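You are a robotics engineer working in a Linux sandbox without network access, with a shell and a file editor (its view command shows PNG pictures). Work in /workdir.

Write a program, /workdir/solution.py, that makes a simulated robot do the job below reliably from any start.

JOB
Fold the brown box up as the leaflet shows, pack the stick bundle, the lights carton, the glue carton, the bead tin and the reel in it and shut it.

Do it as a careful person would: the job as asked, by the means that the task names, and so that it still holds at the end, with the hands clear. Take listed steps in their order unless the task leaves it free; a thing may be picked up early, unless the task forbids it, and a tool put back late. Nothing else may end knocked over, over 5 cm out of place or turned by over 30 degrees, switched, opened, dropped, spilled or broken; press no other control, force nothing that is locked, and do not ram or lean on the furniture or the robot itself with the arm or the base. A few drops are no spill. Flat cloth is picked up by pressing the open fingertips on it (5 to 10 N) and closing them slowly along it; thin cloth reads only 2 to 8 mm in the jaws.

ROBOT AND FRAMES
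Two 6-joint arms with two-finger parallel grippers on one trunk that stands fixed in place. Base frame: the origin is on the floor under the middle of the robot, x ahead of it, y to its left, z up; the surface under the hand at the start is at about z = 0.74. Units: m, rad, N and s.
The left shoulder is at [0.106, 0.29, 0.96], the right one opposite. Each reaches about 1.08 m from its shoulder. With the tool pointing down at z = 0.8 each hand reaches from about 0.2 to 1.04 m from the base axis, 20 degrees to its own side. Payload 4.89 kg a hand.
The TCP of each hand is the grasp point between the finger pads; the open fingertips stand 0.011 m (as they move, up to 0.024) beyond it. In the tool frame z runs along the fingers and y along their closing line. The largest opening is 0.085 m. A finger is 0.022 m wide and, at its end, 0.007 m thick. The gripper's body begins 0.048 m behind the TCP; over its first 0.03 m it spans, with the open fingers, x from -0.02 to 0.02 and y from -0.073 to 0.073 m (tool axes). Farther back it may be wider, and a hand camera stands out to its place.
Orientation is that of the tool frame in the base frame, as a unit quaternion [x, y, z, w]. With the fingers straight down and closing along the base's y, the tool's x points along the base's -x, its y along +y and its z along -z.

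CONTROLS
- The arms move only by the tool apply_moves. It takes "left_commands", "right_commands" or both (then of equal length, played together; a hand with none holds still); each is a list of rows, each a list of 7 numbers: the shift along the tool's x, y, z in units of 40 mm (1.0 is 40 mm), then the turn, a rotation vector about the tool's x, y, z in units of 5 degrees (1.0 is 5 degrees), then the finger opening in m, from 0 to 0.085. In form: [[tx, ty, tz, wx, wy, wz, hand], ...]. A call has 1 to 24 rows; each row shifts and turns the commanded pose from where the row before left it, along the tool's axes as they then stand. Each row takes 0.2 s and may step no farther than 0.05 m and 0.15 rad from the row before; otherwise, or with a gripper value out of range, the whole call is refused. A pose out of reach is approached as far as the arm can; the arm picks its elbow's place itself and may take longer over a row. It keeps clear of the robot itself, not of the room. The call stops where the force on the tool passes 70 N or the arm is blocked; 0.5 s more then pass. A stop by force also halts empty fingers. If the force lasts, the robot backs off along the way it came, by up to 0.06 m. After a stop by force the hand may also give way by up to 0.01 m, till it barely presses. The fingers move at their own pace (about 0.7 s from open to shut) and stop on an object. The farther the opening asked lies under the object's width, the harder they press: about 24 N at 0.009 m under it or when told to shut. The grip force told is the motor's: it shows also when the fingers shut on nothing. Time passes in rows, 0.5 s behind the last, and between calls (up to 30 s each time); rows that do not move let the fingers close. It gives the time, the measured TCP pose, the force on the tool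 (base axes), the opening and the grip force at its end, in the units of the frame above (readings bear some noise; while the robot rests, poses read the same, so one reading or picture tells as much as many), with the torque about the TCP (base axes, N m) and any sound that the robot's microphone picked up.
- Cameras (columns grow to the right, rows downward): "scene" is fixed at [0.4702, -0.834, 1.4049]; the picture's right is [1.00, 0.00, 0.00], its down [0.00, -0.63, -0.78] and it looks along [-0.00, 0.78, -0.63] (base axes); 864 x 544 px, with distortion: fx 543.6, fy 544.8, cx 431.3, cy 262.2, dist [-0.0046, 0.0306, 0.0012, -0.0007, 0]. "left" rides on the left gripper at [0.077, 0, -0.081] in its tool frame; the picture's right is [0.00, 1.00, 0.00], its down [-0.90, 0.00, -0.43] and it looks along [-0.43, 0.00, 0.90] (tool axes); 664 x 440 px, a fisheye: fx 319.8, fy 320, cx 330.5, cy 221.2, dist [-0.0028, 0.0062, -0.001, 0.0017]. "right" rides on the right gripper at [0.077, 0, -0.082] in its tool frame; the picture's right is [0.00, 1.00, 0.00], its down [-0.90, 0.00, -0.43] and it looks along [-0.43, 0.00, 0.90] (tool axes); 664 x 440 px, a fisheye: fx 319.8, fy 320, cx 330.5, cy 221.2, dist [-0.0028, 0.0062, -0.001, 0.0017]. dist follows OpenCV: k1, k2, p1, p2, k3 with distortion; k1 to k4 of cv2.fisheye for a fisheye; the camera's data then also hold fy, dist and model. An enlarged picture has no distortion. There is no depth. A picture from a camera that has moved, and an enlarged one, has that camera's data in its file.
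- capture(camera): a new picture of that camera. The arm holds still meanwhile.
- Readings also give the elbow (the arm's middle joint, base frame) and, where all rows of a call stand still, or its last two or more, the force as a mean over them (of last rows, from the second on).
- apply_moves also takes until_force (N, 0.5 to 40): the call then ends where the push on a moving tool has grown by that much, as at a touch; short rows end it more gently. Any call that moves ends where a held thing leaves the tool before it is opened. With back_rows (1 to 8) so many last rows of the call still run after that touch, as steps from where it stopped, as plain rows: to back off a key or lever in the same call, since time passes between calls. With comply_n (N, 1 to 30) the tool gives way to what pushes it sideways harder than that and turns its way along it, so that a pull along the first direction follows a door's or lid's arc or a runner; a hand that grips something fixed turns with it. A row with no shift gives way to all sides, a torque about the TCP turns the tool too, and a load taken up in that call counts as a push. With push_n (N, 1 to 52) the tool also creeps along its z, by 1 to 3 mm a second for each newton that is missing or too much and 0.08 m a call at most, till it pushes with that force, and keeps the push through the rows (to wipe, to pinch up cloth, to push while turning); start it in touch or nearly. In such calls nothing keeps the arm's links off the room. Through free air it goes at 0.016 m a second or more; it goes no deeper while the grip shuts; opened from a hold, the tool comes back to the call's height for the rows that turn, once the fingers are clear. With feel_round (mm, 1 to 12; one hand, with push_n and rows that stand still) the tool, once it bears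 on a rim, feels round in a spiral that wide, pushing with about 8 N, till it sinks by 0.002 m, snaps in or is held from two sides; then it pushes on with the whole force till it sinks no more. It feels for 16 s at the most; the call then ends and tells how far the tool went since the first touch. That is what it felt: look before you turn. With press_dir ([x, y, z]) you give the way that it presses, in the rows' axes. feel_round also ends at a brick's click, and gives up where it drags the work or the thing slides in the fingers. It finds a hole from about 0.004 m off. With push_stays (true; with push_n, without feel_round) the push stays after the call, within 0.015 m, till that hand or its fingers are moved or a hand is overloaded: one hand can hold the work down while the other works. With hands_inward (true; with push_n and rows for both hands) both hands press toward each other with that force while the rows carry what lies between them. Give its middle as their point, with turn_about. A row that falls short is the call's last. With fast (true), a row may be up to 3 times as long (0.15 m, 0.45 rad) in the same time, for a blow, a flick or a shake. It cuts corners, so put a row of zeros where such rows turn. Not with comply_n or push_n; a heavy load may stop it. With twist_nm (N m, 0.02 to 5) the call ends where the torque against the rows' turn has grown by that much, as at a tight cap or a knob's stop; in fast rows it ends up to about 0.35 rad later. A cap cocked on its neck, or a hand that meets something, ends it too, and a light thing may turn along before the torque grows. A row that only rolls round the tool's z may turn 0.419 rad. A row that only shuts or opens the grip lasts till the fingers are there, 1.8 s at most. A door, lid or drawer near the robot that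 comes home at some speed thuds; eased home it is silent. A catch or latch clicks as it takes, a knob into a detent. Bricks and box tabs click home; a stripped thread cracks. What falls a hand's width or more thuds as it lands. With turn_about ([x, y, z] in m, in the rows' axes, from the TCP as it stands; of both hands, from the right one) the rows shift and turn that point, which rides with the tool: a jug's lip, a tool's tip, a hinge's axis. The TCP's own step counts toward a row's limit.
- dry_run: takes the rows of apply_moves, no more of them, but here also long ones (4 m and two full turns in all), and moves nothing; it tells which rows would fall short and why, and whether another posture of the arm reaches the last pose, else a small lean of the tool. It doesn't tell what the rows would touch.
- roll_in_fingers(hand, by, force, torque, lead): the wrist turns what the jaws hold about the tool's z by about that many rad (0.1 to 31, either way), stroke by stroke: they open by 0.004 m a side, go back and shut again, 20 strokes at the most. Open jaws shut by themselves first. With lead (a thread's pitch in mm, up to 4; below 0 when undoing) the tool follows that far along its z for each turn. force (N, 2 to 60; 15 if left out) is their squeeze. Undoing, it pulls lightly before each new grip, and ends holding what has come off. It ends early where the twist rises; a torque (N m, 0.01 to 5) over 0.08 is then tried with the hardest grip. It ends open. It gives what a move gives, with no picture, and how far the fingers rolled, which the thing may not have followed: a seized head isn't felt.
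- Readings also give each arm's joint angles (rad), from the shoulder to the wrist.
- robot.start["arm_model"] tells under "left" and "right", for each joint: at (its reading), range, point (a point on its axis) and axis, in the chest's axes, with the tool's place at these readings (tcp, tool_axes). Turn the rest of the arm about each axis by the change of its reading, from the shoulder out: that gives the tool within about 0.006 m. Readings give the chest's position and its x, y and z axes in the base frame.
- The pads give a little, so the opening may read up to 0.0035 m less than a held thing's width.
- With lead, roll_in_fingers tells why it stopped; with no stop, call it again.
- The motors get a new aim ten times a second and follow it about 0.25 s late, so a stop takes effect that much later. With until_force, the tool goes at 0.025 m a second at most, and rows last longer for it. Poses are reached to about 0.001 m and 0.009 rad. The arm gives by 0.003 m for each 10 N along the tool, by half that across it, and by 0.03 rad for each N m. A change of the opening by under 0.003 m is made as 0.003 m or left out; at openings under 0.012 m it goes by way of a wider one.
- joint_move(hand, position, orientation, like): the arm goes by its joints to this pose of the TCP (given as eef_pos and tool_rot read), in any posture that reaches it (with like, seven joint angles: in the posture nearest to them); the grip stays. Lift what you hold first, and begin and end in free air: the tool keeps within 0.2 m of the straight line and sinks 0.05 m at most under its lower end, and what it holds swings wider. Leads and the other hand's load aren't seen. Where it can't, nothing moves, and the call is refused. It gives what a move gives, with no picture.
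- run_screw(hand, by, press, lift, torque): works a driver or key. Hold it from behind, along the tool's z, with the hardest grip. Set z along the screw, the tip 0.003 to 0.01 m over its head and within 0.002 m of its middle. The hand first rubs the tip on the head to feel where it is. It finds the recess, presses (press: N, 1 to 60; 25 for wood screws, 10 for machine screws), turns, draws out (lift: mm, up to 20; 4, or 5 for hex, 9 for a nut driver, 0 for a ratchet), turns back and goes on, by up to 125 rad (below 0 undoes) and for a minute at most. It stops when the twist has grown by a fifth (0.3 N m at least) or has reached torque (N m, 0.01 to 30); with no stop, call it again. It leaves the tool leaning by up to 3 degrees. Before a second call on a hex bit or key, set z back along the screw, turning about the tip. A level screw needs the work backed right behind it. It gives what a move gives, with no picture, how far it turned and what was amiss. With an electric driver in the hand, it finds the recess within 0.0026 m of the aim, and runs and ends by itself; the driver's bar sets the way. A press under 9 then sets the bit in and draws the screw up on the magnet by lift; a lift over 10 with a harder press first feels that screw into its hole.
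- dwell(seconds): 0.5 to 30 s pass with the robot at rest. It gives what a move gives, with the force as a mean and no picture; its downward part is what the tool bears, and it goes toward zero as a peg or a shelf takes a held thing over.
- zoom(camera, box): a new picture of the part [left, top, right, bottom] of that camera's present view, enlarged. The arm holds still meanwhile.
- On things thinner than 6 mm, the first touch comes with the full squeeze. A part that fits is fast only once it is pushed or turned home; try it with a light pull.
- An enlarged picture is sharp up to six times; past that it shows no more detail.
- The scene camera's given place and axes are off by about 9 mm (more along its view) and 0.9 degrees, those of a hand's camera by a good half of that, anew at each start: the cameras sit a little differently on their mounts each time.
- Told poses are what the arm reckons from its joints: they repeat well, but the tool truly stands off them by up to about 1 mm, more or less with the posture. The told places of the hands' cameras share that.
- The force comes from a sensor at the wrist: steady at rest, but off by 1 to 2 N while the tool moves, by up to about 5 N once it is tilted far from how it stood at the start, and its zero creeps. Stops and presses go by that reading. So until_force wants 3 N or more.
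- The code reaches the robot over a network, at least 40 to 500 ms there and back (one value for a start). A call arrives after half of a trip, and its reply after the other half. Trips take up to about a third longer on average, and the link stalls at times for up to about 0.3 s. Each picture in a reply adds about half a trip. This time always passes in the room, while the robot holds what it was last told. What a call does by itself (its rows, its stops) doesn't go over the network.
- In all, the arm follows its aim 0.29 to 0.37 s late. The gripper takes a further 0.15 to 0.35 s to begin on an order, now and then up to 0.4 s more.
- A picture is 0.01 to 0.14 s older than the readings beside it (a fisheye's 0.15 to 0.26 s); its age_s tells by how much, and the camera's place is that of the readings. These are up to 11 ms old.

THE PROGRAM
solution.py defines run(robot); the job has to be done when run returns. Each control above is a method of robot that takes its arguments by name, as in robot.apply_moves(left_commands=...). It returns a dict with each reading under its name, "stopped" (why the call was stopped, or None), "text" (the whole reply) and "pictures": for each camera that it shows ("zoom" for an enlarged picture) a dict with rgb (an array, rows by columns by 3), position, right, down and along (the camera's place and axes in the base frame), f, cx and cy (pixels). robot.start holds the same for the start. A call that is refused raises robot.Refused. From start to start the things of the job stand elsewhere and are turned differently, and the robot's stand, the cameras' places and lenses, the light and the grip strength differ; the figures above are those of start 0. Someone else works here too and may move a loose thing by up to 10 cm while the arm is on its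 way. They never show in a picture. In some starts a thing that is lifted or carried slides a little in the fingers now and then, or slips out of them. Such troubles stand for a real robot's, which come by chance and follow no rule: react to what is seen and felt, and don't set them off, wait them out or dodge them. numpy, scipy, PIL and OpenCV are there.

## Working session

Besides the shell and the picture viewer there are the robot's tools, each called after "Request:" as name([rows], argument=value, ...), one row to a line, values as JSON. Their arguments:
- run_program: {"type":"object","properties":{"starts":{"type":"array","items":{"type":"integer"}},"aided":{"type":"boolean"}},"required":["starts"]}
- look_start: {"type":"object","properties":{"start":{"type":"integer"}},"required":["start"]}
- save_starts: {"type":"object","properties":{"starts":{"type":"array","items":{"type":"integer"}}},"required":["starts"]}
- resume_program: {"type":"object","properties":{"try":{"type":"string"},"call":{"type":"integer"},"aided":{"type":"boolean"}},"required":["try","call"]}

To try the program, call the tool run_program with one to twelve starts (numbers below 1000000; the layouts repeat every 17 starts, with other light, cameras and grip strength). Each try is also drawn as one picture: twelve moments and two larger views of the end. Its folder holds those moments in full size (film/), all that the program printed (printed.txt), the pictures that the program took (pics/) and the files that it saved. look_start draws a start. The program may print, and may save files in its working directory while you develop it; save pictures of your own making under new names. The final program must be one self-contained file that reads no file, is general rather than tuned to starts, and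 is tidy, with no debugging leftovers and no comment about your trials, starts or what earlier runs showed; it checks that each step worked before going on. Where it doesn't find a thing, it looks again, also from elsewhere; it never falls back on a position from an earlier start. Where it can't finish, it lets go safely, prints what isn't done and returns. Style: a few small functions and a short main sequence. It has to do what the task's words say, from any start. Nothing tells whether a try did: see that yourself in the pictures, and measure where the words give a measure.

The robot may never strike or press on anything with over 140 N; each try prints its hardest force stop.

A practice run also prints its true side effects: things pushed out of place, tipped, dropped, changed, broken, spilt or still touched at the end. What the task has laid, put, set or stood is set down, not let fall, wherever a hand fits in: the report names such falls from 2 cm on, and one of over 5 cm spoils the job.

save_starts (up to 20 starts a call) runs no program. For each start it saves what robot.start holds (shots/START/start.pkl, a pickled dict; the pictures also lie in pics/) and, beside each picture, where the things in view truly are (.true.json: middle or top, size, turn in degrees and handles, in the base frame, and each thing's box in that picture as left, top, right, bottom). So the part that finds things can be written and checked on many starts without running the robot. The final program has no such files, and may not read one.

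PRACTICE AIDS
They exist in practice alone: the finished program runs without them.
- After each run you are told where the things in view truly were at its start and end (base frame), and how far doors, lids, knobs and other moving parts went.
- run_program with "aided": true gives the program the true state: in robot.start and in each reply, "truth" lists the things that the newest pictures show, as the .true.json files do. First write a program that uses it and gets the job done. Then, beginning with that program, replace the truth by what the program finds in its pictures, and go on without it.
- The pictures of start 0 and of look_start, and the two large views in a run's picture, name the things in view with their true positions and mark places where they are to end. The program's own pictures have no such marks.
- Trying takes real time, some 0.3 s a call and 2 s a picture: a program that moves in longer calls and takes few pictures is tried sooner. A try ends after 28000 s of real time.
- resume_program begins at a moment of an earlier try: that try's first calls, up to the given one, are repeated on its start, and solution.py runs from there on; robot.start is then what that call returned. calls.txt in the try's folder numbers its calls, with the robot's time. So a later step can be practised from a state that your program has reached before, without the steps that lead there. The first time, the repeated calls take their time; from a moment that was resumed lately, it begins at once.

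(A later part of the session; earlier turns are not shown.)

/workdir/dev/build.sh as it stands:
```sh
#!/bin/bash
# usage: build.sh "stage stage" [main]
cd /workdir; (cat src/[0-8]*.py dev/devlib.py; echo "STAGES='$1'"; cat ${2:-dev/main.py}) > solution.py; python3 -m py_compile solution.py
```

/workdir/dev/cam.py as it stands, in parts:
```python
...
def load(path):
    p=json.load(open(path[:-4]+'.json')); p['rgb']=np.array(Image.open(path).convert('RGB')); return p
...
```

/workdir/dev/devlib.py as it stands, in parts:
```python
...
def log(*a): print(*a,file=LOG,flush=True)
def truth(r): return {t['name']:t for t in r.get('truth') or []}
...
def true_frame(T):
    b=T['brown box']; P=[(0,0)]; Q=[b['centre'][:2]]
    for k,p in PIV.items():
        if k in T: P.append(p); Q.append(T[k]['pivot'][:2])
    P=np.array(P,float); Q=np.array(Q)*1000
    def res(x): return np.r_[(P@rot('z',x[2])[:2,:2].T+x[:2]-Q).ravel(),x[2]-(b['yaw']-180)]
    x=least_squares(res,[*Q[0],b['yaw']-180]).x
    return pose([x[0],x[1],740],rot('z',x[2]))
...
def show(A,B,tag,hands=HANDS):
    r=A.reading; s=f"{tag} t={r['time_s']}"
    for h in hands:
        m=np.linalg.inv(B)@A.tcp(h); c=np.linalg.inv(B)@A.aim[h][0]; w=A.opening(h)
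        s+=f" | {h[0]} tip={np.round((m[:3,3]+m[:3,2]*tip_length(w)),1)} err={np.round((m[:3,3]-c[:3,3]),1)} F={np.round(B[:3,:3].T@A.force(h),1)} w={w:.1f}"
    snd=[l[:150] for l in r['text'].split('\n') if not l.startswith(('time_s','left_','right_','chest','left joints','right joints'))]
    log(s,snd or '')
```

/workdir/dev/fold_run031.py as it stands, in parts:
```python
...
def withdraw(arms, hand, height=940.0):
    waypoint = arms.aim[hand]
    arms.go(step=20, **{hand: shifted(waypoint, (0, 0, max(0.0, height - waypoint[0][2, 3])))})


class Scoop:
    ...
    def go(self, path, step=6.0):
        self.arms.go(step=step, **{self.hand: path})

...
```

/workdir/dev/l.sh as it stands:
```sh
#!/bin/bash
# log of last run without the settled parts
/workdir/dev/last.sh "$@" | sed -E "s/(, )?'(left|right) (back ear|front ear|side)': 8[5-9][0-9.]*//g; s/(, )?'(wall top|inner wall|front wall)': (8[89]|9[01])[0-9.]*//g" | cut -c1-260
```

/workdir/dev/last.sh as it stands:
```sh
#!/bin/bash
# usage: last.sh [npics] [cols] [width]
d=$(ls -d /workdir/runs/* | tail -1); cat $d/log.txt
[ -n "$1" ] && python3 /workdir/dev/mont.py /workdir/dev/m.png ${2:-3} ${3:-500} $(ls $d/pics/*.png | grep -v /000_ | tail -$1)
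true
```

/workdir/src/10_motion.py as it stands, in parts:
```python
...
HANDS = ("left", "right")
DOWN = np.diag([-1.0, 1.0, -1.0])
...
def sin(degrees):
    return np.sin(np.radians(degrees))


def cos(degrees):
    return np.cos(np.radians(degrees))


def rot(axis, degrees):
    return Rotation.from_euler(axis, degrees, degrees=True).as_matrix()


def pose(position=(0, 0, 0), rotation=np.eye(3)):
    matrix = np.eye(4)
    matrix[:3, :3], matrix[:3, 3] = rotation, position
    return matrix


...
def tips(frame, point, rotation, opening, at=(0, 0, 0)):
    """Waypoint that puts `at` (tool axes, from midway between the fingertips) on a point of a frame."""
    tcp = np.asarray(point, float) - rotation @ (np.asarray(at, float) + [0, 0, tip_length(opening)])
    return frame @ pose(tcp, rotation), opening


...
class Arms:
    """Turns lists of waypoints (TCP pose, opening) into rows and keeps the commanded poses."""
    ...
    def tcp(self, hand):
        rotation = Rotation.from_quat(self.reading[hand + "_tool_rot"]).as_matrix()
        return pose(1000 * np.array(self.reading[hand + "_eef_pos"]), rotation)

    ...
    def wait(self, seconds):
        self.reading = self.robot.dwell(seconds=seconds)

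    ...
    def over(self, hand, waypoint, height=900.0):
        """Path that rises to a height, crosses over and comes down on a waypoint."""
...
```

View /workdir/dev/m.png

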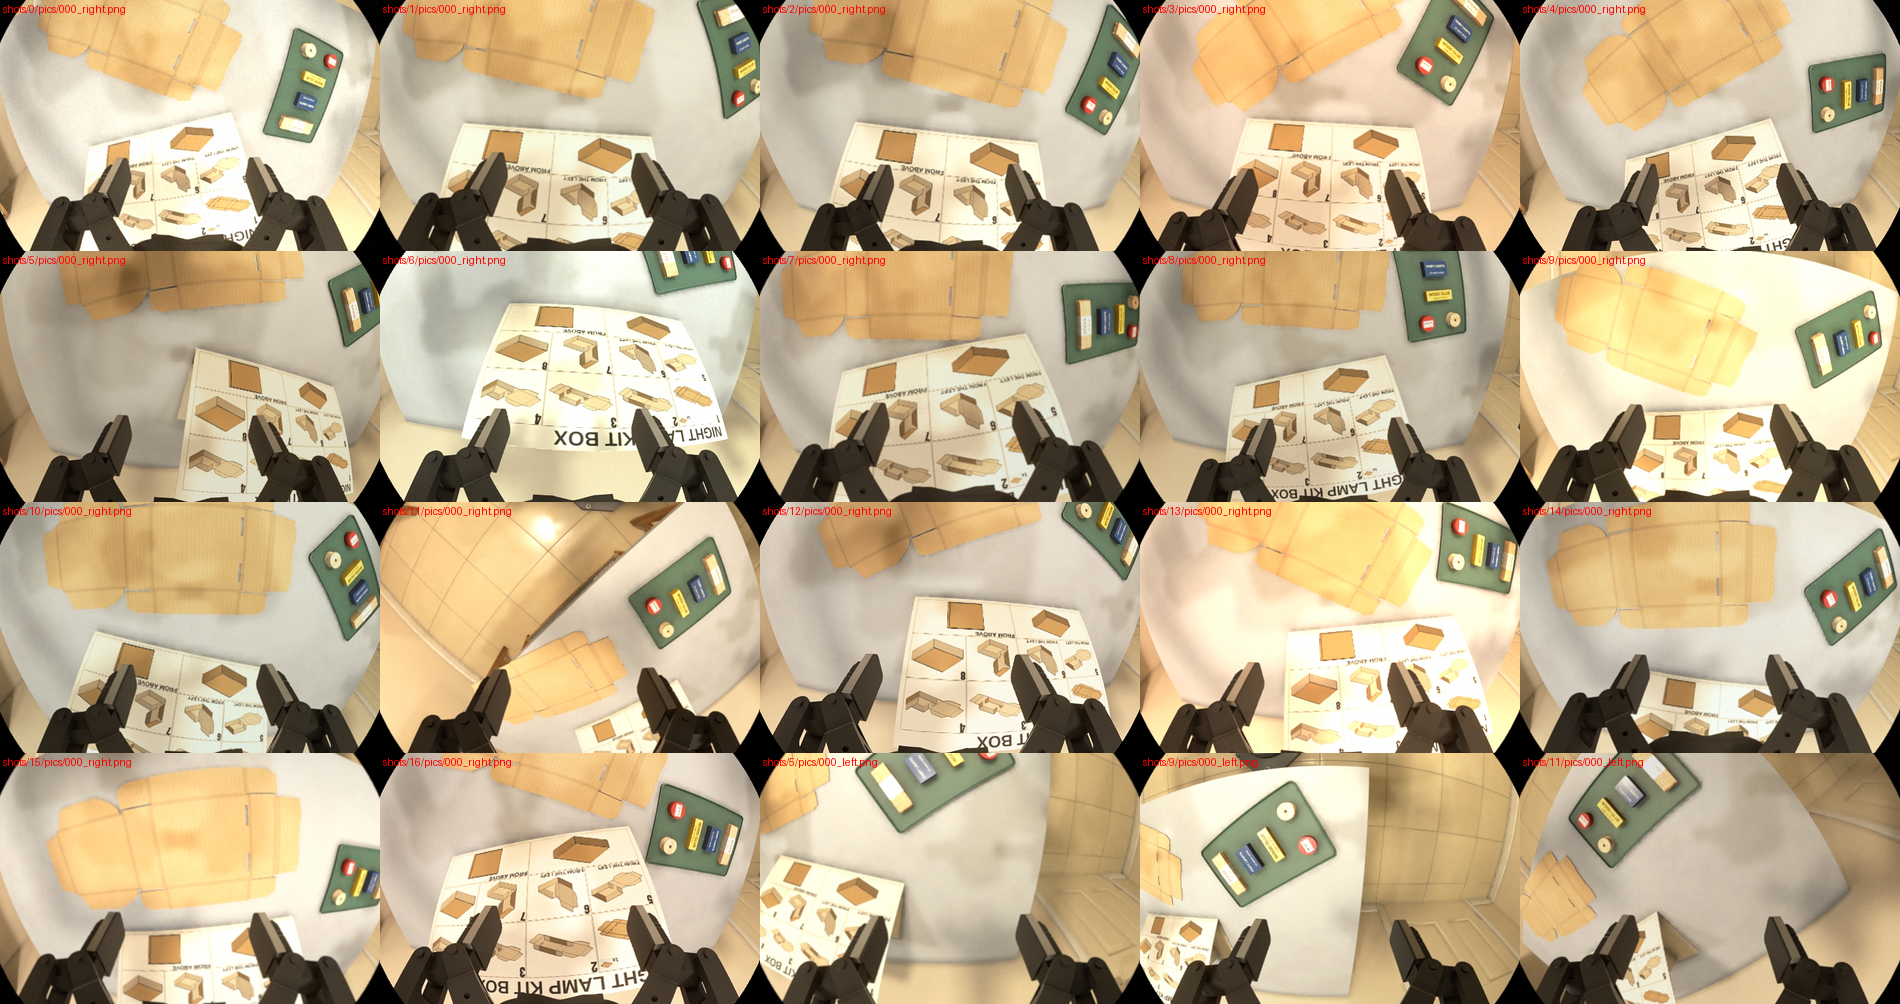

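```bash
cd /workdir && cat > dev/packopt.py <<'EOF'
import numpy as np
from scipy.optimize import minimize
rng=np.random.default_rng(0)
IT=[('bundle',113,33,0),('lights',64,38,0),('glue',76,24,0),('tin',39,39,1),('reel',36,36,1)]
def rect(c,a,l,w):
    u=np.array([np.cos(a),np.sin(a)]); v=np.array([-u[1],u[0]])
    return np.array([c+u*l/2*i+v*w/2*j for i,j in((1,1),(-1,1),(-1,-1),(1,-1))]),0
def gap(A,B):
    (P,r),(Q,s)=A,B; ax=[]
    for X in (P,Q):
        if len(X)>1: ax+=[X[0]-X[1],X[1]-X[2]]
    if len(P)==1: ax+=list(Q-P)
    if len(Q)==1: ax+=list(P-Q)
    ax=np.array(ax); ax/=np.linalg.norm(ax,axis=1)[:,None]+1e-9
    p=P@ax.T; q=Q@ax.T
    return np.maximum(p.min(0)-q.max(0),q.min(0)-p.max(0)).max()-r-s
def inside(A,xm,y0,y1):
    P,r=A; return [xm-abs(P[:,0]).max()-r,P[:,1].min()-r-y0,y1-P[:,1].max()-r]
def cons(x,ang):
    out=[];S=[]
    for k,(n,l,w,rd) in enumerate(IT):
        c=x[2*k:2*k+2]; a=ang[k] if not rd else x[10+k-3]
        if n=='lights' and ang[5]: l,w=w,l
        sh=(c[None],w/2) if rd else rect(c,a,l,w)
        out+=inside(sh,72.7,-81.7,73)
        out+=inside(rect(c,a,28,w+2*32),79.8,-81.7,78.4)
        v=np.array([-np.sin(a),np.cos(a)])
        for o in S:
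            out.append(gap(sh,o))
            for s in (1,-1): out.append(gap(rect(c+s*v*(w/2+8),a,22,16),o))
        S.append(sh)
    return np.array(out)
import itertools,time
best=[];t0=time.time()
while time.time()-t0<200:
    ang=[rng.choice([0,np.pi/2]) for _ in range(5)]+[rng.integers(2)]
    x0=np.r_[rng.uniform(-50,50,10),rng.uniform(0,3.14,2),0]
    r=minimize(lambda z:-z[-1],x0,constraints={'type':'ineq','fun':lambda z:cons(z[:-1],ang)-z[-1]},method='SLSQP',options={'maxiter':40})
    best.append((cons(r.x[:-1],ang).min(),np.degrees(ang[:3]),ang[5],r.x[:10].round(0),(np.degrees(r.x[10:12])%180).round(0)))
best.sort(key=lambda b:-b[0]); print(len(best))
for b in best[:8]: print(b)
EOF
python3 dev/packopt.py; python3 -c "
import json,glob
for n in range(17):
    T={}
    for c in ('scene','left','right'):
        j=json.load(open(glob.glob(f'shots/{n}/pics/*{c}.true.json')[0]))
        for t in j['things'] if isinstance(j,dict) and 'things' in j else j: T[t['name']]=t
    f=lambda k:(T[k]['centre'][:2],T[k]['yaw']) if k in T else None
    print(n,f('brown box'),f('brown box leaflet'),f('green picking tray'))
for k in T:
    if 'box ' not in k or 'leaflet' in k: print(T[k])
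"
```

```text
401
(np.float64(0.6749999999932186), array([ 0., 90., 90.]), np.int64(1), array([ 12., -33., -10.,  53.,  35.,  23., -15.,   4., -54.,   0.]), array([ 77., 173.]))
(np.float64(0.4956259589127967), array([ 0., 90., 90.]), np.int64(1), array([  7., -26., -11., -62.,  30.,  34.,  -2.,  26., -28.,  54.]), array([ 0., 97.]))
(np.float64(0.38584585151927087), array([90.,  0., 90.]), np.int64(1), array([-31., -25.,  53., -15.,  22.,  35., -27.,  53.,   4., -29.]), array([95., 12.]))
(np.float64(-0.320000000427072), array([90.,  0., 90.]), np.int64(1), array([ 19., -25.,  54.,   2., -25.,  21., -31., -37., -55.,  -6.]), array([ 47., 168.]))
(np.float64(-0.4666666700743889), array([90., 90.,  0.]), np.int64(1), array([-32., -26.,  16.,  45.,  22., -24.,  27., -55.,  21.,   8.]), array([75., 77.]))
(np.float64(-0.5800000002927703), array([ 0., 90.,  0.]), np.int64(1), array([-17.,  30.,   7., -63., -35., -33.,  28., -12., -24.,  -3.]), array([62., 82.]))
(np.float64(-0.6250001966485765), array([90.,  0.,  0.]), np.int64(1), array([-19.,  -8., -54., -18.,  35.,  18.,  31., -24.,  30.,  48.]), array([128.,  90.]))
(np.float64(-0.6500000381113362), array([90.,  0.,  0.]), np.int64(0), array([-18.,   9.,  32.,  21.,  35., -26., -54.,  26.,  29., -57.]), array([ 8., 96.]))
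0 ([0.443, -0.121], 157.0) ([0.786, -0.112], -75.0) ([0.574, 0.285], -102.0)
1 ([0.407, -0.21], 165.0) ([0.726, -0.197], -94.0) None
2 ([0.466, -0.19], 164.0) ([0.776, -0.243], -98.0) ([0.524, 0.177], 69.0)
3 ([0.384, -0.048], -150.0) ([0.752, -0.021], -94.0) ([0.432, 0.273], 65.0)
4 ([0.435, -0.137], -149.0) ([0.797, -0.135], -71.0) ([0.551, 0.287], 16.0)
5 ([0.419, -0.325], -172.0) ([0.782, -0.178], -103.0) ([0.458, 0.126], -147.0)
6 ([0.327, -0.29], 175.0) ([0.707, -0.156], -94.0) ([0.43, 0.088], -160.0)
7 ([0.427, -0.198], 177.0) ([0.681, -0.151], -79.0) ([0.486, 0.281], -166.0)
8 ([0.409, -0.099], 174.0) ([0.75, -0.083], -78.0) None
9 ([0.539, -0.273], 158.0) None ([0.532, 0.202], -150.0)
10 ([0.464, -0.13], 179.0) ([0.779, -0.181], -104.0) None
11 ([0.834, -0.206], -151.0) None ([0.551, 0.139], 39.0)
12 ([0.393, -0.272], -159.0) ([0.756, -0.169], -93.0) ([0.421, 0.127], -24.0)
13 ([0.442, -0.114], 154.0) ([0.73, -0.014], -84.0) ([0.434, 0.261], -2.0)
14 ([0.475, -0.282], -179.0) None ([0.494, 0.158], 40.0)
15 ([0.568, -0.274], -173.0) None None
16 ([0.402, -0.059], 160.0) ([0.707, -0.134], -81.0) ([0.587, 0.268], -7.0)
{'name': 'brown box', 'centre': [0.402, -0.059, 0.741], 'size': [0.163, 0.173, 0.003], 'yaw': 160.0, 'tilt': 0, 'foot_top_z': [0.74, 0.743], 'box': [237, -94, 454, 72]}
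{'name': 'stick bundle', 'centre': [0.598, 0.368, 0.754], 'size': [0.113, 0.033, 0.02], 'yaw': -7.0, 'tilt': 0, 'foot_top_z': [0.744, 0.764], 'box': [581, 117, 631, 199]}
{'name': 'lights carton', 'centre': [0.59, 0.296, 0.754], 'size': [0.064, 0.038, 0.02], 'yaw': -7.0, 'tilt': 0, 'foot_top_z': [0.744, 0.764], 'box': [557, 124, 601, 178]}
{'name': 'glue carton', 'centre': [0.582, 0.231, 0.753], 'size': [0.076, 0.024, 0.019], 'yaw': -7.0, 'tilt': 0, 'foot_top_z': [0.744, 0.763], 'box': [527, 109, 570, 173]}
{'name': 'bead tin', 'centre': [0.533, 0.169, 0.753], 'size': [0.039, 0.039, 0.019], 'yaw': -7.0, 'tilt': 0, 'foot_top_z': [0.744, 0.763], 'box': [499, 81, 536, 119]}
{'name': 'reel', 'centre': [0.616, 0.159, 0.754], 'size': [0.036, 0.036, 0.02], 'yaw': -7.0, 'tilt': 0, 'foot_top_z': [0.744, 0.764], 'box': [487, 145, 519, 179]}
{'name': 'brown box leaflet', 'centre': [0.707, -0.134, 0.873], 'size': [0.42, 0.193, 0.265], 'yaw': -81.0, 'tilt': 0, 'foot_top_z': [0.74, 1.005], 'box': [54, 136, 512, 433]}
{'name': 'green picking tray', 'centre': [0.587, 0.268, 0.745], 'size': [0.19, 0.3, 0.01], 'yaw': -7.0, 'tilt': 0, 'foot_top_z': [0.74, 0.75], 'box': [451, 45, 644, 217]}
```

```bash
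cd /workdir && cat > dev/packopt.py <<'EOF'
import numpy as np,sys,time
# vectorised differential evolution; shapes as rounded rectangles (centre, angle, half l, half w, radius)
rng=np.random.default_rng(int(sys.argv[1]))
def corners(c,a,l,w):
    u=np.stack([np.cos(a),np.sin(a)],-1); v=np.stack([-u[:,1],u[:,0]],-1)
    return np.stack([c+u*l/2*i+v*w/2*j for i,j in((1,1),(-1,1),(-1,-1),(1,-1))],1),u,v
def gap(A,B):
    (c,a,l,w,r),(d,b,m,n,s)=A,B
    if l==0: (c,a,l,w,r),(d,b,m,n,s)=B,A
    P,u,v=corners(c,a,l,w)
    if m==0:
        e=d-c; q=np.stack([abs((e*u).sum(1))-l/2,abs((e*v).sum(1))-w/2],1)
        return np.linalg.norm(np.maximum(q,0),axis=1)+np.minimum(q.max(1),0)-r-s
    Q,u2,v2=corners(d,b,m,n); ax=np.stack([u,v,u2,v2],1)
    p=np.einsum('nkd,nad->nka',P,ax); q=np.einsum('nkd,nad->nka',Q,ax)
    return np.maximum(p.min(1)-q.max(1),q.min(1)-p.max(1)).max(1)
def inside(A,xm,y0,y1):
    P=corners(*A[:4])[0]; r=A[4]; return [xm-abs(P[...,0]).max(1)-r,P[...,1].min(1)-r-y0,y1-P[...,1].max(1)-r]
def score(X,IT):
    N=len(X); out=[]; S=[(np.tile([0,-62.],(N,1)),np.zeros(N),113,33,0)]
    for k,(n,l,w,rd,off) in enumerate(IT):
        c=X[:,4*k:4*k+2]*70; a=X[:,4*k+2]*2; u=np.stack([np.cos(a),np.sin(a)],-1); v=np.stack([-u[:,1],u[:,0]],-1)
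        g=c+u*(np.clip(X[:,4*k+3],-1,1)*off)[:,None]
        sh=(c,a,0,0,w/2) if rd else (c,a,l,w,0)
        out+=inside(sh,72.7,-81.7,73)+inside((g,a,26,w+2*31,0),79.8,-81.7,78.4)
        for o in S:
            out.append(gap(sh,o))
            for s in (1,-1): out.append(gap((g+s*v*(w/2+7.75),a,22,15.5,0),o))
        S.append(sh)
    return np.min(out,0)
L1=('lights',64,38,0,8);L2=('lightsL',38,64,0,0);G=('glue',76,24,0,12);T=('tin',39,39,1,0);R=('reel',36,36,1,0)
res=[];t0=time.time()
while time.time()-t0<240:
    IT=[[L1,L2][rng.integers(2)],G,T,R]
    if sys.argv[1]=='2': IT=[IT[i] for i in rng.permutation(4)]
    X=rng.uniform(-1,1,(1500,16)); f=score(X,IT); i=np.argsort(-f)[:60]; X,f=X[i],f[i]
    for it in range(260):
        sg=0.35*0.015**(it/260); Y=np.repeat(X,4,0); Y=Y+rng.normal(0,sg,Y.shape)*(rng.random(Y.shape)<0.3); g=score(Y,IT).reshape(-1,4)
        j=g.argmax(1); Y=Y.reshape(-1,4,16)[np.arange(len(X)),j]; g=g.max(1); b=g>f; X[b],f[b]=Y[b],g[b]
        if it in (100,160,200): i=np.argsort(-f)[:20]; X,f=np.tile(X[i],(3,1)),np.tile(f[i],3)
    x=X[f.argmax()].reshape(4,4); res.append((round(f.max(),1),[(t[0],int(round(r[0]*70)),int(round(r[1]*70)),int(np.degrees(r[2]*2)%180),int(np.clip(r[3],-1,1)*t[4])) for t,r in zip(IT,x)]))
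res.sort(key=lambda r:-r[0]); print(len(res))
for r in res[:6]: print(r)
EOF
(python3 dev/packopt.py 1 > /tmp/p1 &  python3 dev/packopt.py 2 > /tmp/p2; wait); cat /tmp/p1 /tmp/p2 | sed 's/np.float64//'
```

```text
94
((5.3), [('lightsL', 8, -21, 90, 0), ('glue', 33, 31, 132, 0), ('tin', -18, 31, 58, 0), ('reel', -49, -4, 12, 0)])
((5.2), [('lightsL', 48, 7, 0, 0), ('glue', -18, 16, 170, 7), ('tin', -23, -21, 81, 0), ('reel', -8, 50, 77, 0)])
((5.1), [('lightsL', -5, 49, 89, 0), ('glue', -37, -2, 122, 12), ('tin', 10, -7, 48, 0), ('reel', 49, 13, 2, 0)])
((5.1), [('lightsL', -44, 9, 173, 0), ('glue', 26, 14, 170, 0), ('tin', 13, -21, 87, 0), ('reel', 25, 50, 90, 0)])
((5.1), [('lights', 6, 35, 91, 1), ('glue', -31, -1, 88, 12), ('tin', 22, -21, 96, 0), ('reel', 49, 22, 13, 0)])
((5.1), [('lightsL', -47, 9, 179, 0), ('glue', 18, 16, 13, -7), ('tin', 23, -21, 94, 0), ('reel', 10, 50, 93, 0)])
107
((6.0), [('glue', 22, 19, 16, 5), ('reel', -4, 49, 101, 0), ('tin', 23, -20, 91, 0), ('lightsL', -46, 8, 2, 0)])
((5.9), [('tin', -3, 46, 104, 0), ('lightsL', -47, 8, 0, 0), ('reel', 48, 23, 0, 0), ('glue', 18, -12, 178, -5)])
((5.9), [('tin', 47, 10, 6, 0), ('reel', 16, -22, 78, 0), ('glue', -28, -8, 33, 4), ('lightsL', -3, 48, 89, 0)])
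((5.9), [('tin', -46, -3, 6, 0), ('reel', -25, 49, 88, 0), ('glue', 9, 10, 86, 0), ('lightsL', 47, 8, 179, 0)])
((5.8), [('tin', 47, -3, 11, 0), ('reel', 25, 37, 90, 0), ('glue', -9, -1, 93, -12), ('lightsL', -48, 9, 0, 0)])
((5.7), [('lightsL', -46, 9, 3, 0), ('glue', 36, 29, 121, -10), ('tin', -2, 20, 21, 0), ('reel', 16, -21, 77, 0)])
```

```bash
cd /workdir
cat > dev/x2.py <<'EOF'
def run(robot):
    A=Arms(robot); B=true_frame(truth(robot.start))
    def where(tag):
        T={}
        for c in ('scene','right','left'): T.update(truth(robot.capture(camera=c)))
        b=true_frame(T); log(tag,b[:2,3],np.degrees(np.arctan2(b[1,0],b[0,0]))); return b
    R=rot('z',90)@DOWN
    A.go(right=A.over('right',tips(B,(0,0,15),DOWN,85))); A.aim['right']=(A.tcp('right'),85)
    A.go(step=4,right=tips(B,(0,0,0),DOWN,85)); show(A,B,'pressed',['right'])
    for x in (-10,-20,-40):
        A.go(step=6,right=tips(B,(x,0,0),DOWN,85)); show(A,B,'drag',['right'])
    where('one hand -40')
    A.go(step=6,right=tips(B,(-40,0,0),rot('z',10)@DOWN,85)); show(A,B,'turn',['right']); log(A.reading['right_torque'])
    B=where('one hand turn 10')
    withdraw(A,'right',800)
    RL=rot('x',-20)@DOWN; RR=rot('x',10)@DOWN
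    def both(F,z): return dict(left=tips(F,(0,165,z+1.2),RL,0),right=tips(F,(0,-270,z+0.6),RR,0))
    w=both(B,15); A.go(left=A.over('left',w['left']),right=A.over('right',w['right']))
    for h in HANDS: A.aim[h]=(A.tcp(h),0)
    A.go(step=4,**both(B,0)); show(A,B,'pressed')
    for k in (1,2,3):
        F=B@pose((5*k,-10*k,0),rot('z',4*k)); A.go(step=6,**both(F,0)); show(A,F,'two')
    log('want',F[:2,3],np.degrees(np.arctan2(F[1,0],F[0,0])))
    A.go(step=6,**both(F,20)); where('two hands')
EOF
dev/build.sh "" dev/x2.py
```

```text
(no output)
```

Request:
run_program(starts=[10], aided=true)

```text
start 10: the program ran to its end; ended at 24 s after 22 calls; force stops 0; side effects: none; picture: runs/032_start10/film.png
truly, at the start (base frame, m): brown box middle [0.464, -0.13, 0.741], turned 179.0 degrees; stick bundle middle [0.568, 0.344, 0.754], turned -45.0 degrees; brown box inside top [0.464, -0.132, 0.743], turned 179.0 degrees; lights carton middle [0.517, 0.293, 0.754], turned -45.0 degrees; glue carton middle [0.471, 0.246, 0.753], turned -45.0 degrees; bead tin middle [0.394, 0.228, 0.753], turned -45.0 degrees; reel middle [0.454, 0.169, 0.754], turned -45.0 degrees; brown box left side middle [0.571, -0.131, 0.741], turned to -0.0 degrees (shut 90.0, open 0.0); brown box left back ear middle [0.57, -0.243, 0.741], turned to 0.0 degrees (shut 90.0, open 0.0); brown box left front ear middle [0.572, -0.019, 0.741], turned to -0.0 degrees (shut 90.0, open 0.0); brown box back wall middle [0.463, -0.242, 0.741], turned to -0.0 degrees (shut 90.0, open 0.0); brown box leaflet middle [0.779, -0.181, 0.873], turned -104.0 degrees; brown box front wall middle [0.465, -0.018, 0.741], turned to -0.0 degrees (shut 90.0, open 0.0); brown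 box wall top middle [0.465, 0.011, 0.741], turned to -0.0 degrees (shut 90.0, open 0.0); brown box right side middle [0.356, -0.129, 0.741], turned to -0.0 degrees (shut 90.0, open 0.0); brown box inner wall middle [0.465, 0.04, 0.741], turned to -0.0 degrees (shut 90.0, open 0.0)
truly, at the end (base frame, m): brown box middle [0.444, -0.155, 0.742], turned -169.0 degrees; stick bundle middle [0.568, 0.344, 0.754], turned -45.0 degrees; brown box inside top [0.445, -0.156, 0.743], turned -169.0 degrees; lights carton middle [0.517, 0.293, 0.754], turned -45.0 degrees; glue carton middle [0.471, 0.246, 0.753], turned -45.0 degrees; bead tin middle [0.394, 0.228, 0.753], turned -45.0 degrees; reel middle [0.454, 0.169, 0.754], turned -45.0 degrees; brown box inner wall middle [0.413, 0.012, 0.742], turned to 0.1 degrees (shut 90.0, open 0.0); brown box wall top middle [0.418, -0.016, 0.742], turned to -0.1 degrees (shut 90.0, open 0.0); brown box lid flap middle [0.504, -0.471, 0.742], turned to 0.1 degrees (shut 90.0, open 0.0); brown box front wall middle [0.424, -0.044, 0.742], turned to 0.0 degrees (shut 90.0, open 0.0); brown box lid middle [0.485, -0.37, 0.741], turned to 0.0 degrees (shut 90.0, open 0.0); brown box left lid wing middle [0.58, -0.356, 0.742], turned to 0.1 degrees (shut 90.0, open 0.0); brown box right front ear middle [0.318, -0.064, 0.742], turned to 0.0 degrees (shut 90.0, open 0.0); brown box right lid wing middle [0.39, -0.391, 0.742], turned to 0.1 degrees (shut 90.0, open 0.0); brown box left front ear middle [0.529, -0.024, 0.742], turned to 0.0 degrees (shut 90.0, open 0.0)
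truly, parts that move: brown box left side turns from 90 (shut) to 0 (open) degrees: -0 at the start, -0 to 0.1 on the way, 0.1 at the end; brown box left back ear turns from 90 (shut) to 0 (open) degrees: 0 at the start, 0 to 0.1 on the way, 0.1 at the end; brown box left front ear turns from 90 (shut) to 0 (open) degrees: -0 at the start, -0 to -0 on the way, 0 at the end; brown box back wall turns from 90 (shut) to 0 (open) degrees: -0 at the start, -0 to -0 on the way, -0 at the end; brown box front wall turns from 90 (shut) to 0 (open) degrees: -0 at the start, -0 to 0.1 on the way, 0 at the end; brown box wall top turns from 90 (shut) to 0 (open) degrees: -0 at the start, -0.1 to -0 on the way, -0.1 at the end; brown box right side turns from 90 (shut) to 0 (open) degrees: -0 at the start, -0 to -0 on the way, 0 at the end; brown box inner wall turns from 90 (shut) to 0 (open) degrees: -0 at the start, -0 to 0.1 on the way, 0.1 at the end
```

```bash
cd /workdir && dev/l.sh
```

```text
pressed t=4.0 | r tip=[-0.1 -0.4  3.1] err=[-0.1 -0.4  2.8] F=[-1.4  0.3  7.3] w=85.7 
drag t=5.2 | r tip=[-8.2 -0.1  3.1] err=[ 1.7 -0.1  2.8] F=[ 3.6 -0.4  7.3] w=85.7 
drag t=6.3 | r tip=[-17.9  -0.6   3.1] err=[ 2.1 -0.6  2.8] F=[ 4.1 -0.3  7.6] w=85.7 
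drag t=7.8 | r tip=[-38.1  -0.6   3. ] err=[ 1.8 -0.7  2.7] F=[3.4 0.1 6.8] w=85.7 
one hand -40 [ 430.8 -129.2] 0.7145732481060749
turn t=9.3 | r tip=[-39.5   0.    3.1] err=[0.4 0.  2.8] F=[1.2 0.3 7.3] w=85.7 
[-0.09, 0.09, -0.17]
one hand turn 10 [ 430.4 -129.4] 1.019757216213224
pressed t=17.0 | l tip=[ -0.1 165.    3.4] err=[-0.   0.1  2.1] F=[-2.6  0.5  8.9] w=0.0 | r tip=[   0.4 -270.5    2.9] err=[ 0.3 -0.4  2.3] F=[-0.9  1.2  5.7] w=0.0 
two t=18.7 | l tip=[  1.6 166.6   3.5] err=[1.4 1.7 2.2] F=[1.8 3.8 7.8] w=0.0 | r tip=[  -0.1 -270.2    2.9] err=[-0.2 -0.4  2.2] F=[-2.7  1.7  6.8] w=0.0 
two t=20.4 | l tip=[  1.4 166.1   3.7] err=[1.3 1.3 2.4] F=[2.6 2.2 5.8] w=0.0 | r tip=[  -0.5 -270.5    2.9] err=[-0.5 -0.6  2.2] F=[-3.   1.9  7.4] w=0.0 
two t=22.2 | l tip=[  1.2 165.9   3.8] err=[1.2 1.2 2.5] F=[1.8 0.5 4.9] w=0.0 | r tip=[  -0.4 -270.2    2.9] err=[-0.5 -0.2  2.2] F=[-3.1  3.7  6.4] w=0.0 
want [ 445.93 -159.13] 13.019757216213224
two hands [ 444.14 -155.08] 10.818904752219037
```

```bash
cd /workdir
cat > dev/x3.py <<'EOF'
def run(robot):
    A=Arms(robot); I=np.eye(4)
    def shot(h):
        A.wait(0.5); r=robot.capture(camera=h); return truth(r)
    T=truth(robot.start)
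    for tilt in (-10,30):
        A.go(**{h:(pose((430,s*280,1200),rot('y',-tilt)@DOWN),0) for h,s in (('left',1),('right',-1))})
        for h in HANDS: T.update(shot(h))
    B=true_frame(T); log(B)
    pickle.dump((T,B),open('truth.pkl','wb'))
    for h,o in (('right','left'),('left','right')):
        s=1 if o=='left' else -1
        A.go(**{o:A.over(o,(pose((400,s*560,1150),DOWN),0))})
        for yaw,z,y,lean in ((0,330,-60,0),(90,330,0,0),(-90,330,0,0),(0,200,0,0),(0,260,-s*150,25)):
            try: A.go(**{h:A.over(h,(B@pose((0,y,z),rot('x',s*lean)@rot('z',yaw)@DOWN),0),1080)}); shot(h)
            except Failed: pass
        A.go(**{h:A.over(h,A.aim[h],1100)[0]})
    t=T['lights carton']; R=rot('z',(t['yaw']+90)%180-90)@DOWN; c=np.array(T['glue carton']['centre'])*1000
    for z in (950,860):
        A.go(left=A.over('left',(pose((c[0],c[1],z),R),0 if z>900 else 60))); shot('left')
EOF
dev/build.sh "" dev/x3.py
```

```text
(no output)
```

Request:
run_program(starts=[9,11,6,10], aided=true)

```text
start 9: the program ran to its end; ended at 78 s after 51 calls; force stops 0; side effects: none; picture: runs/033_start9/film.png
truly, at the start (base frame, m): brown box middle [0.539, -0.273, 0.741], turned 158.0 degrees; stick bundle middle [0.581, 0.115, 0.754], turned -150.0 degrees; brown box inside top [0.538, -0.274, 0.743], turned 158.0 degrees; lights carton middle [0.546, 0.178, 0.754], turned -150.0 degrees; glue carton middle [0.513, 0.235, 0.753], turned -150.0 degrees; bead tin middle [0.516, 0.314, 0.753], turned -150.0 degrees; reel middle [0.443, 0.272, 0.754], turned -150.0 degrees; brown box front wall middle [0.58, -0.168, 0.741], turned to -0.0 degrees (shut 90.0, open 0.0); brown box wall top middle [0.591, -0.141, 0.741], turned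 to -0.0 degrees (shut 90.0, open 0.0); brown box right front ear middle [0.481, -0.129, 0.741], turned to -0.0 degrees (shut 90.0, open 0.0); brown box inner wall middle [0.601, -0.115, 0.741], turned to -0.0 degrees (shut 90.0, open 0.0); brown box right side middle [0.439, -0.233, 0.741], turned to -0.0 degrees (shut 90.0, open 0.0); green picking tray middle [0.532, 0.202, 0.745], turned -150.0 degrees; brown box left front ear middle [0.68, -0.207, 0.741], turned to -0.0 degrees (shut 90.0, open 0.0); brown box left side middle [0.638, -0.312, 0.741], turned to -0.0 degrees (shut 90.0, open 0.0); brown box back wall middle [0.497, -0.377, 0.741], turned to -0.0 degrees (shut 90.0, open 0.0)
truly, at the end (base frame, m): brown box middle [0.539, -0.273, 0.741], turned 158.0 degrees; stick bundle middle [0.581, 0.115, 0.754], turned -150.0 degrees; brown box inside top [0.538, -0.274, 0.743], turned 158.0 degrees; lights carton middle [0.546, 0.178, 0.754], turned -150.0 degrees; glue carton middle [0.513, 0.235, 0.753], turned -150.0 degrees; bead tin middle [0.516, 0.314, 0.753], turned -150.0 degrees; reel middle [0.443, 0.272, 0.754], turned -150.0 degrees; green picking tray middle [0.532, 0.202, 0.745], turned -150.0 degrees; brown box inner wall middle [0.601, -0.115, 0.741], turned to -0.0 degrees (shut 90.0, open 0.0); brown box right front ear middle [0.481, -0.129, 0.741], turned to -0.0 degrees (shut 90.0, open 0.0); brown box wall top middle [0.591, -0.141, 0.741], turned to -0.0 degrees (shut 90.0, open 0.0); brown box lid flap middle [0.42, -0.572, 0.741], turned to 0.0 degrees (shut 90.0, open 0.0); brown box lid middle [0.458, -0.476, 0.741], turned to 0.0 degrees (shut 90.0, open 0.0); brown box front wall middle [0.58, -0.168, 0.741], turned to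 -0.0 degrees (shut 90.0, open 0.0); brown box right lid wing middle [0.367, -0.444, 0.741], turned to 0.0 degrees (shut 90.0, open 0.0); brown box left lid wing middle [0.547, -0.515, 0.741], turned to 0.0 degrees (shut 90.0, open 0.0)
truly, parts that move: brown box front wall turns from 90 (shut) to 0 (open) degrees: -0 at the start, -0 to -0 on the way, -0 at the end; brown box wall top turns from 90 (shut) to 0 (open) degrees: -0 at the start, -0 to -0 on the way, -0 at the end; brown box right front ear turns from 90 (shut) to 0 (open) degrees: -0 at the start, -0 to -0 on the way, -0 at the end; brown box inner wall turns from 90 (shut) to 0 (open) degrees: -0 at the start, -0 to -0 on the way, -0 at the end; brown box right side turns from 90 (shut) to 0 (open) degrees: -0 at the start, -0 to -0 on the way, -0 at the end; brown box left front ear turns from 90 (shut) to 0 (open) degrees: -0 at the start, -0 to -0 on the way, -0 at the end; brown box left side turns from 90 (shut) to 0 (open) degrees: -0 at the start, -0 to -0 on the way, -0 at the end; brown box back wall turns from 90 (shut) to 0 (open) degrees: -0 at the start, -0 to -0 on the way, -0 at the end

start 11: the program crashed; ended at 40 s after 26 calls; force stops 0; side effects: none; picture: runs/033_start11/film.png
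truly, at the start (base frame, m): brown box middle [0.834, -0.206, 0.741], turned -151.0 degrees; stick bundle middle [0.489, 0.216, 0.754], turned 39.0 degrees; brown box inside top [0.834, -0.208, 0.743], turned -151.0 degrees; lights carton middle [0.534, 0.16, 0.754], turned 39.0 degrees; glue carton middle [0.575, 0.109, 0.753], turned 39.0 degrees; bead tin middle [0.585, 0.03, 0.753], turned 39.0 degrees; reel middle [0.65, 0.083, 0.754], turned 39.0 degrees; brown box right front ear middle [0.686, -0.159, 0.741], turned to -0.0 degrees (shut 90.0, open 0.0); green picking tray middle [0.551, 0.139, 0.745], turned 39.0 degrees; brown box right side middle [0.74, -0.258, 0.741], turned to -0.0 degrees (shut 90.0, open 0.0); brown box inner wall middle [0.752, -0.058, 0.741], turned to -0.0 degrees (shut 90.0, open 0.0); brown box wall top middle [0.766, -0.082, 0.741], turned to -0.0 degrees (shut 90.0, open 0.0); brown box front wall middle [0.78, -0.108, 0.741], turned to -0.0 degrees (shut 90.0, open 0.0)
truly, at the end (base frame, m): brown box middle [0.834, -0.206, 0.741], turned -151.0 degrees; stick bundle middle [0.489, 0.216, 0.754], turned 39.0 degrees; brown box inside top [0.834, -0.208, 0.743], turned -151.0 degrees; lights carton middle [0.534, 0.16, 0.754], turned 39.0 degrees; glue carton middle [0.575, 0.109, 0.753], turned 39.0 degrees; bead tin middle [0.585, 0.03, 0.753], turned 39.0 degrees; reel middle [0.65, 0.083, 0.754], turned 39.0 degrees; brown box back wall middle [0.887, -0.305, 0.741], turned to -0.0 degrees (shut 90.0, open 0.0); brown box right back ear middle [0.793, -0.356, 0.741], turned to 0.0 degrees (shut 90.0, open 0.0); brown box left back ear middle [0.981, -0.253, 0.741], turned to 0.0 degrees (shut 90.0, open 0.0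); brown box right side middle [0.74, -0.258, 0.741], turned to -0.0 degrees (shut 90.0, open 0.0); brown box left side middle [0.928, -0.155, 0.741], turned to -0.0 degrees (shut 90.0, open 0.0); brown box lid middle [0.939, -0.399, 0.741], turned to 0.0 degrees (shut 90.0, open 0.0); brown box right lid wing middle [0.855, -0.448, 0.741], turned to 0.0 degrees (shut 90.0, open 0.0); brown box left lid wing middle [1.025, -0.355, 0.741], turned to 0.0 degrees (shut 90.0, open 0.0); brown box front wall middle [0.78, -0.108, 0.741], turned to -0.0 degrees (shut 90.0, open 0.0)
truly, parts that move: brown box right front ear turns from 90 (shut) to 0 (open) degrees: -0 at the start, -0 to -0 on the way, -0 at the end; brown box right side turns from 90 (shut) to 0 (open) degrees: -0 at the start, -0 to -0 on the way, -0 at the end; brown box inner wall turns from 90 (shut) to 0 (open) degrees: -0 at the start, -0 to -0 on the way, -0 at the end; brown box wall top turns from 90 (shut) to 0 (open) degrees: -0 at the start, -0 to -0 on the way, -0 at the end; brown box front wall turns from 90 (shut) to 0 (open) degrees: -0 at the start, -0 to -0 on the way, -0 at the end; brown box back wall turns from 90 (shut) to 0 (open) degrees: -0 at the start, -0 to -0 on the way, -0 at the end; brown box right back ear turns from 90 (shut) to 0 (open) degrees: 0 at the start, 0 to 0 on the way, 0 at the end; brown box left back ear turns from 90 (shut) to 0 (open) degrees: 0 at the start, 0 to 0 on the way, 0 at the end
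Traceback (most recent call last):
  File "solution.py", line 443, in run
    A.go(**{h:A.over(h,A.aim[h],1100)[0]})
    ~~~~^^^^^^^^^^^^^^^^^^^^^^^^^^^^^^^^^^
  File "solution.py", line 105, in go
    raise Failed("a pose was out of the arm's reach")
<run_path>.Failed: a pose was out of the arm's reach

start 6: the program ran to its end; ended at 80 s after 53 calls; force stops 0; side effects: none; picture: runs/033_start6/film.png
truly, at the start (base frame, m): brown box middle [0.327, -0.29, 0.741], turned 175.0 degrees; stick bundle middle [0.464, -0.006, 0.754], turned -160.0 degrees; brown box inside top [0.327, -0.291, 0.743], turned 175.0 degrees; lights carton middle [0.439, 0.062, 0.754], turned -160.0 degrees; glue carton middle [0.417, 0.124, 0.753], turned -160.0 degrees; bead tin middle [0.433, 0.201, 0.753], turned -160.0 degrees; reel middle [0.354, 0.172, 0.754], turned -160.0 degrees; brown box leaflet middle [0.707, -0.156, 0.873], turned -94.0 degrees; green picking tray middle [0.43, 0.088, 0.745], turned -160.0 degrees; brown box left front ear middle [0.444, -0.187, 0.741], turned to -0.0 degrees (shut 90.0, open 0.0); brown box left side middle [0.434, -0.299, 0.741], turned to -0.0 degrees (shut 90.0, open 0.0); brown box left back ear middle [0.424, -0.41, 0.741], turned to 0.0 degrees (shut 90.0, open 0.0)
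truly, at the end (base frame, m): brown box middle [0.327, -0.29, 0.741], turned 175.0 degrees; stick bundle middle [0.464, -0.006, 0.754], turned -160.0 degrees; brown box inside top [0.327, -0.291, 0.743], turned 175.0 degrees; lights carton middle [0.439, 0.062, 0.754], turned -160.0 degrees; glue carton middle [0.417, 0.124, 0.753], turned -160.0 degrees; bead tin middle [0.433, 0.201, 0.753], turned -160.0 degrees; reel middle [0.354, 0.172, 0.754], turned -160.0 degrees; green picking tray middle [0.43, 0.088, 0.745], turned -160.0 degrees; brown box inner wall middle [0.342, -0.121, 0.741], turned to -0.0 degrees (shut 90.0, open 0.0); brown box wall top middle [0.339, -0.149, 0.741], turned to -0.0 degrees (shut 90.0, open 0.0); brown box left front ear middle [0.444, -0.187, 0.741], turned to -0.0 degrees (shut 90.0, open 0.0); brown box front wall middle [0.337, -0.178, 0.741], turned to -0.0 degrees (shut 90.0, open 0.0); brown box right front ear middle [0.23, -0.168, 0.741], turned to -0.0 degrees (shut 90.0, open 0.0); brown box leaflet middle [0.707, -0.156, 0.873], turned -94.0 degrees; brown box left lid wing middle [0.404, -0.52, 0.741], turned to 0.0 degrees (shut 90.0, open 0.0); brown box lid middle [0.308, -0.508, 0.741], turned to 0.0 degrees (shut 90.0, open 0.0)
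truly, parts that move: brown box left front ear turns from 90 (shut) to 0 (open) degrees: -0 at the start, -0 to -0 on the way, -0 at the end; brown box left side turns from 90 (shut) to 0 (open) degrees: -0 at the start, -0 to -0 on the way, -0 at the end; brown box left back ear turns from 90 (shut) to 0 (open) degrees: 0 at the start, 0 to 0 on the way, 0 at the end; brown box back wall turns from 90 (shut) to 0 (open) degrees: -0 at the start, -0 to -0 on the way, -0 at the end; brown box right back ear turns from 90 (shut) to 0 (open) degrees: 0 at the start, 0 to 0 on the way, 0 at the end; brown box right side turns from 90 (shut) to 0 (open) degrees: -0 at the start, -0 to -0 on the way, -0 at the end; brown box lid turns from 90 (shut) to 0 (open) degrees: 0 at the start, 0 to 0 on the way, 0 at the end; brown box front wall turns from 90 (shut) to 0 (open) degrees: -0 at the start, -0 to -0 on the way, -0 at the end

start 10: the program ran to its end; ended at 77 s after 52 calls; force stops 0; side effects: none; picture: runs/033_start10/film.png
truly, at the start (base frame, m): brown box middle [0.464, -0.13, 0.741], turned 179.0 degrees; stick bundle middle [0.568, 0.344, 0.754], turned -45.0 degrees; brown box inside top [0.464, -0.132, 0.743], turned 179.0 degrees; lights carton middle [0.517, 0.293, 0.754], turned -45.0 degrees; glue carton middle [0.471, 0.246, 0.753], turned -45.0 degrees; bead tin middle [0.394, 0.228, 0.753], turned -45.0 degrees; reel middle [0.454, 0.169, 0.754], turned -45.0 degrees; brown box left side middle [0.571, -0.131, 0.741], turned to -0.0 degrees (shut 90.0, open 0.0); brown box left back ear middle [0.57, -0.243, 0.741], turned to 0.0 degrees (shut 90.0, open 0.0); brown box left front ear middle [0.572, -0.019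, 0.741], turned to -0.0 degrees (shut 90.0, open 0.0); brown box back wall middle [0.463, -0.242, 0.741], turned to -0.0 degrees (shut 90.0, open 0.0); brown box leaflet middle [0.779, -0.181, 0.873], turned -104.0 degrees; brown box front wall middle [0.465, -0.018, 0.741], turned to -0.0 degrees (shut 90.0, open 0.0); brown box wall top middle [0.465, 0.011, 0.741], turned to -0.0 degrees (shut 90.0, open 0.0); brown box right side middle [0.356, -0.129, 0.741], turned to -0.0 degrees (shut 90.0, open 0.0); brown box inner wall middle [0.465, 0.04, 0.741], turned to -0.0 degrees (shut 90.0, open 0.0)
truly, at the end (base frame, m): brown box middle [0.464, -0.13, 0.741], turned 179.0 degrees; stick bundle middle [0.568, 0.344, 0.754], turned -45.0 degrees; brown box inside top [0.464, -0.132, 0.743], turned 179.0 degrees; lights carton middle [0.517, 0.293, 0.754], turned -45.0 degrees; glue carton middle [0.471, 0.246, 0.753], turned -45.0 degrees; bead tin middle [0.394, 0.228, 0.753], turned -45.0 degrees; reel middle [0.454, 0.169, 0.754], turned -45.0 degrees; green picking tray middle [0.498, 0.273, 0.745], turned -45.0 degrees; brown box inner wall middle [0.465, 0.04, 0.741], turned to -0.0 degrees (shut 90.0, open 0.0); brown box wall top middle [0.465, 0.011, 0.741], turned to -0.0 degrees (shut 90.0, open 0.0); brown box front wall middle [0.465, -0.018, 0.741], turned to -0.0 degrees (shut 90.0, open 0.0); brown box left front ear middle [0.572, -0.019, 0.741], turned to -0.0 degrees (shut 90.0, open 0.0); brown box right front ear middle [0.358, -0.017, 0.741], turned to -0.0 degrees (shut 90.0, open 0.0); brown box left side middle [0.571, -0.131, 0.741], turned to -0.0 degrees (shut 90.0, open 0.0); brown box right side middle [0.356, -0.129, 0.741],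 turned to -0.0 degrees (shut 90.0, open 0.0); brown box lid flap middle [0.46, -0.452, 0.741], turned to 0.0 degrees (shut 90.0, open 0.0)
truly, parts that move: brown box left side turns from 90 (shut) to 0 (open) degrees: -0 at the start, -0 to -0 on the way, -0 at the end; brown box left back ear turns from 90 (shut) to 0 (open) degrees: 0 at the start, 0 to 0 on the way, 0 at the end; brown box left front ear turns from 90 (shut) to 0 (open) degrees: -0 at the start, -0 to -0 on the way, -0 at the end; brown box back wall turns from 90 (shut) to 0 (open) degrees: -0 at the start, -0 to -0 on the way, -0 at the end; brown box front wall turns from 90 (shut) to 0 (open) degrees: -0 at the start, -0 to -0 on the way, -0 at the end; brown box wall top turns from 90 (shut) to 0 (open) degrees: -0 at the start, -0 to -0 on the way, -0 at the end; brown box right side turns from 90 (shut) to 0 (open) degrees: -0 at the start, -0 to -0 on the way, -0 at the end; brown box inner wall turns from 90 (shut) to 0 (open) degrees: -0 at the start, -0 to -0 on the way, -0 at the end
```

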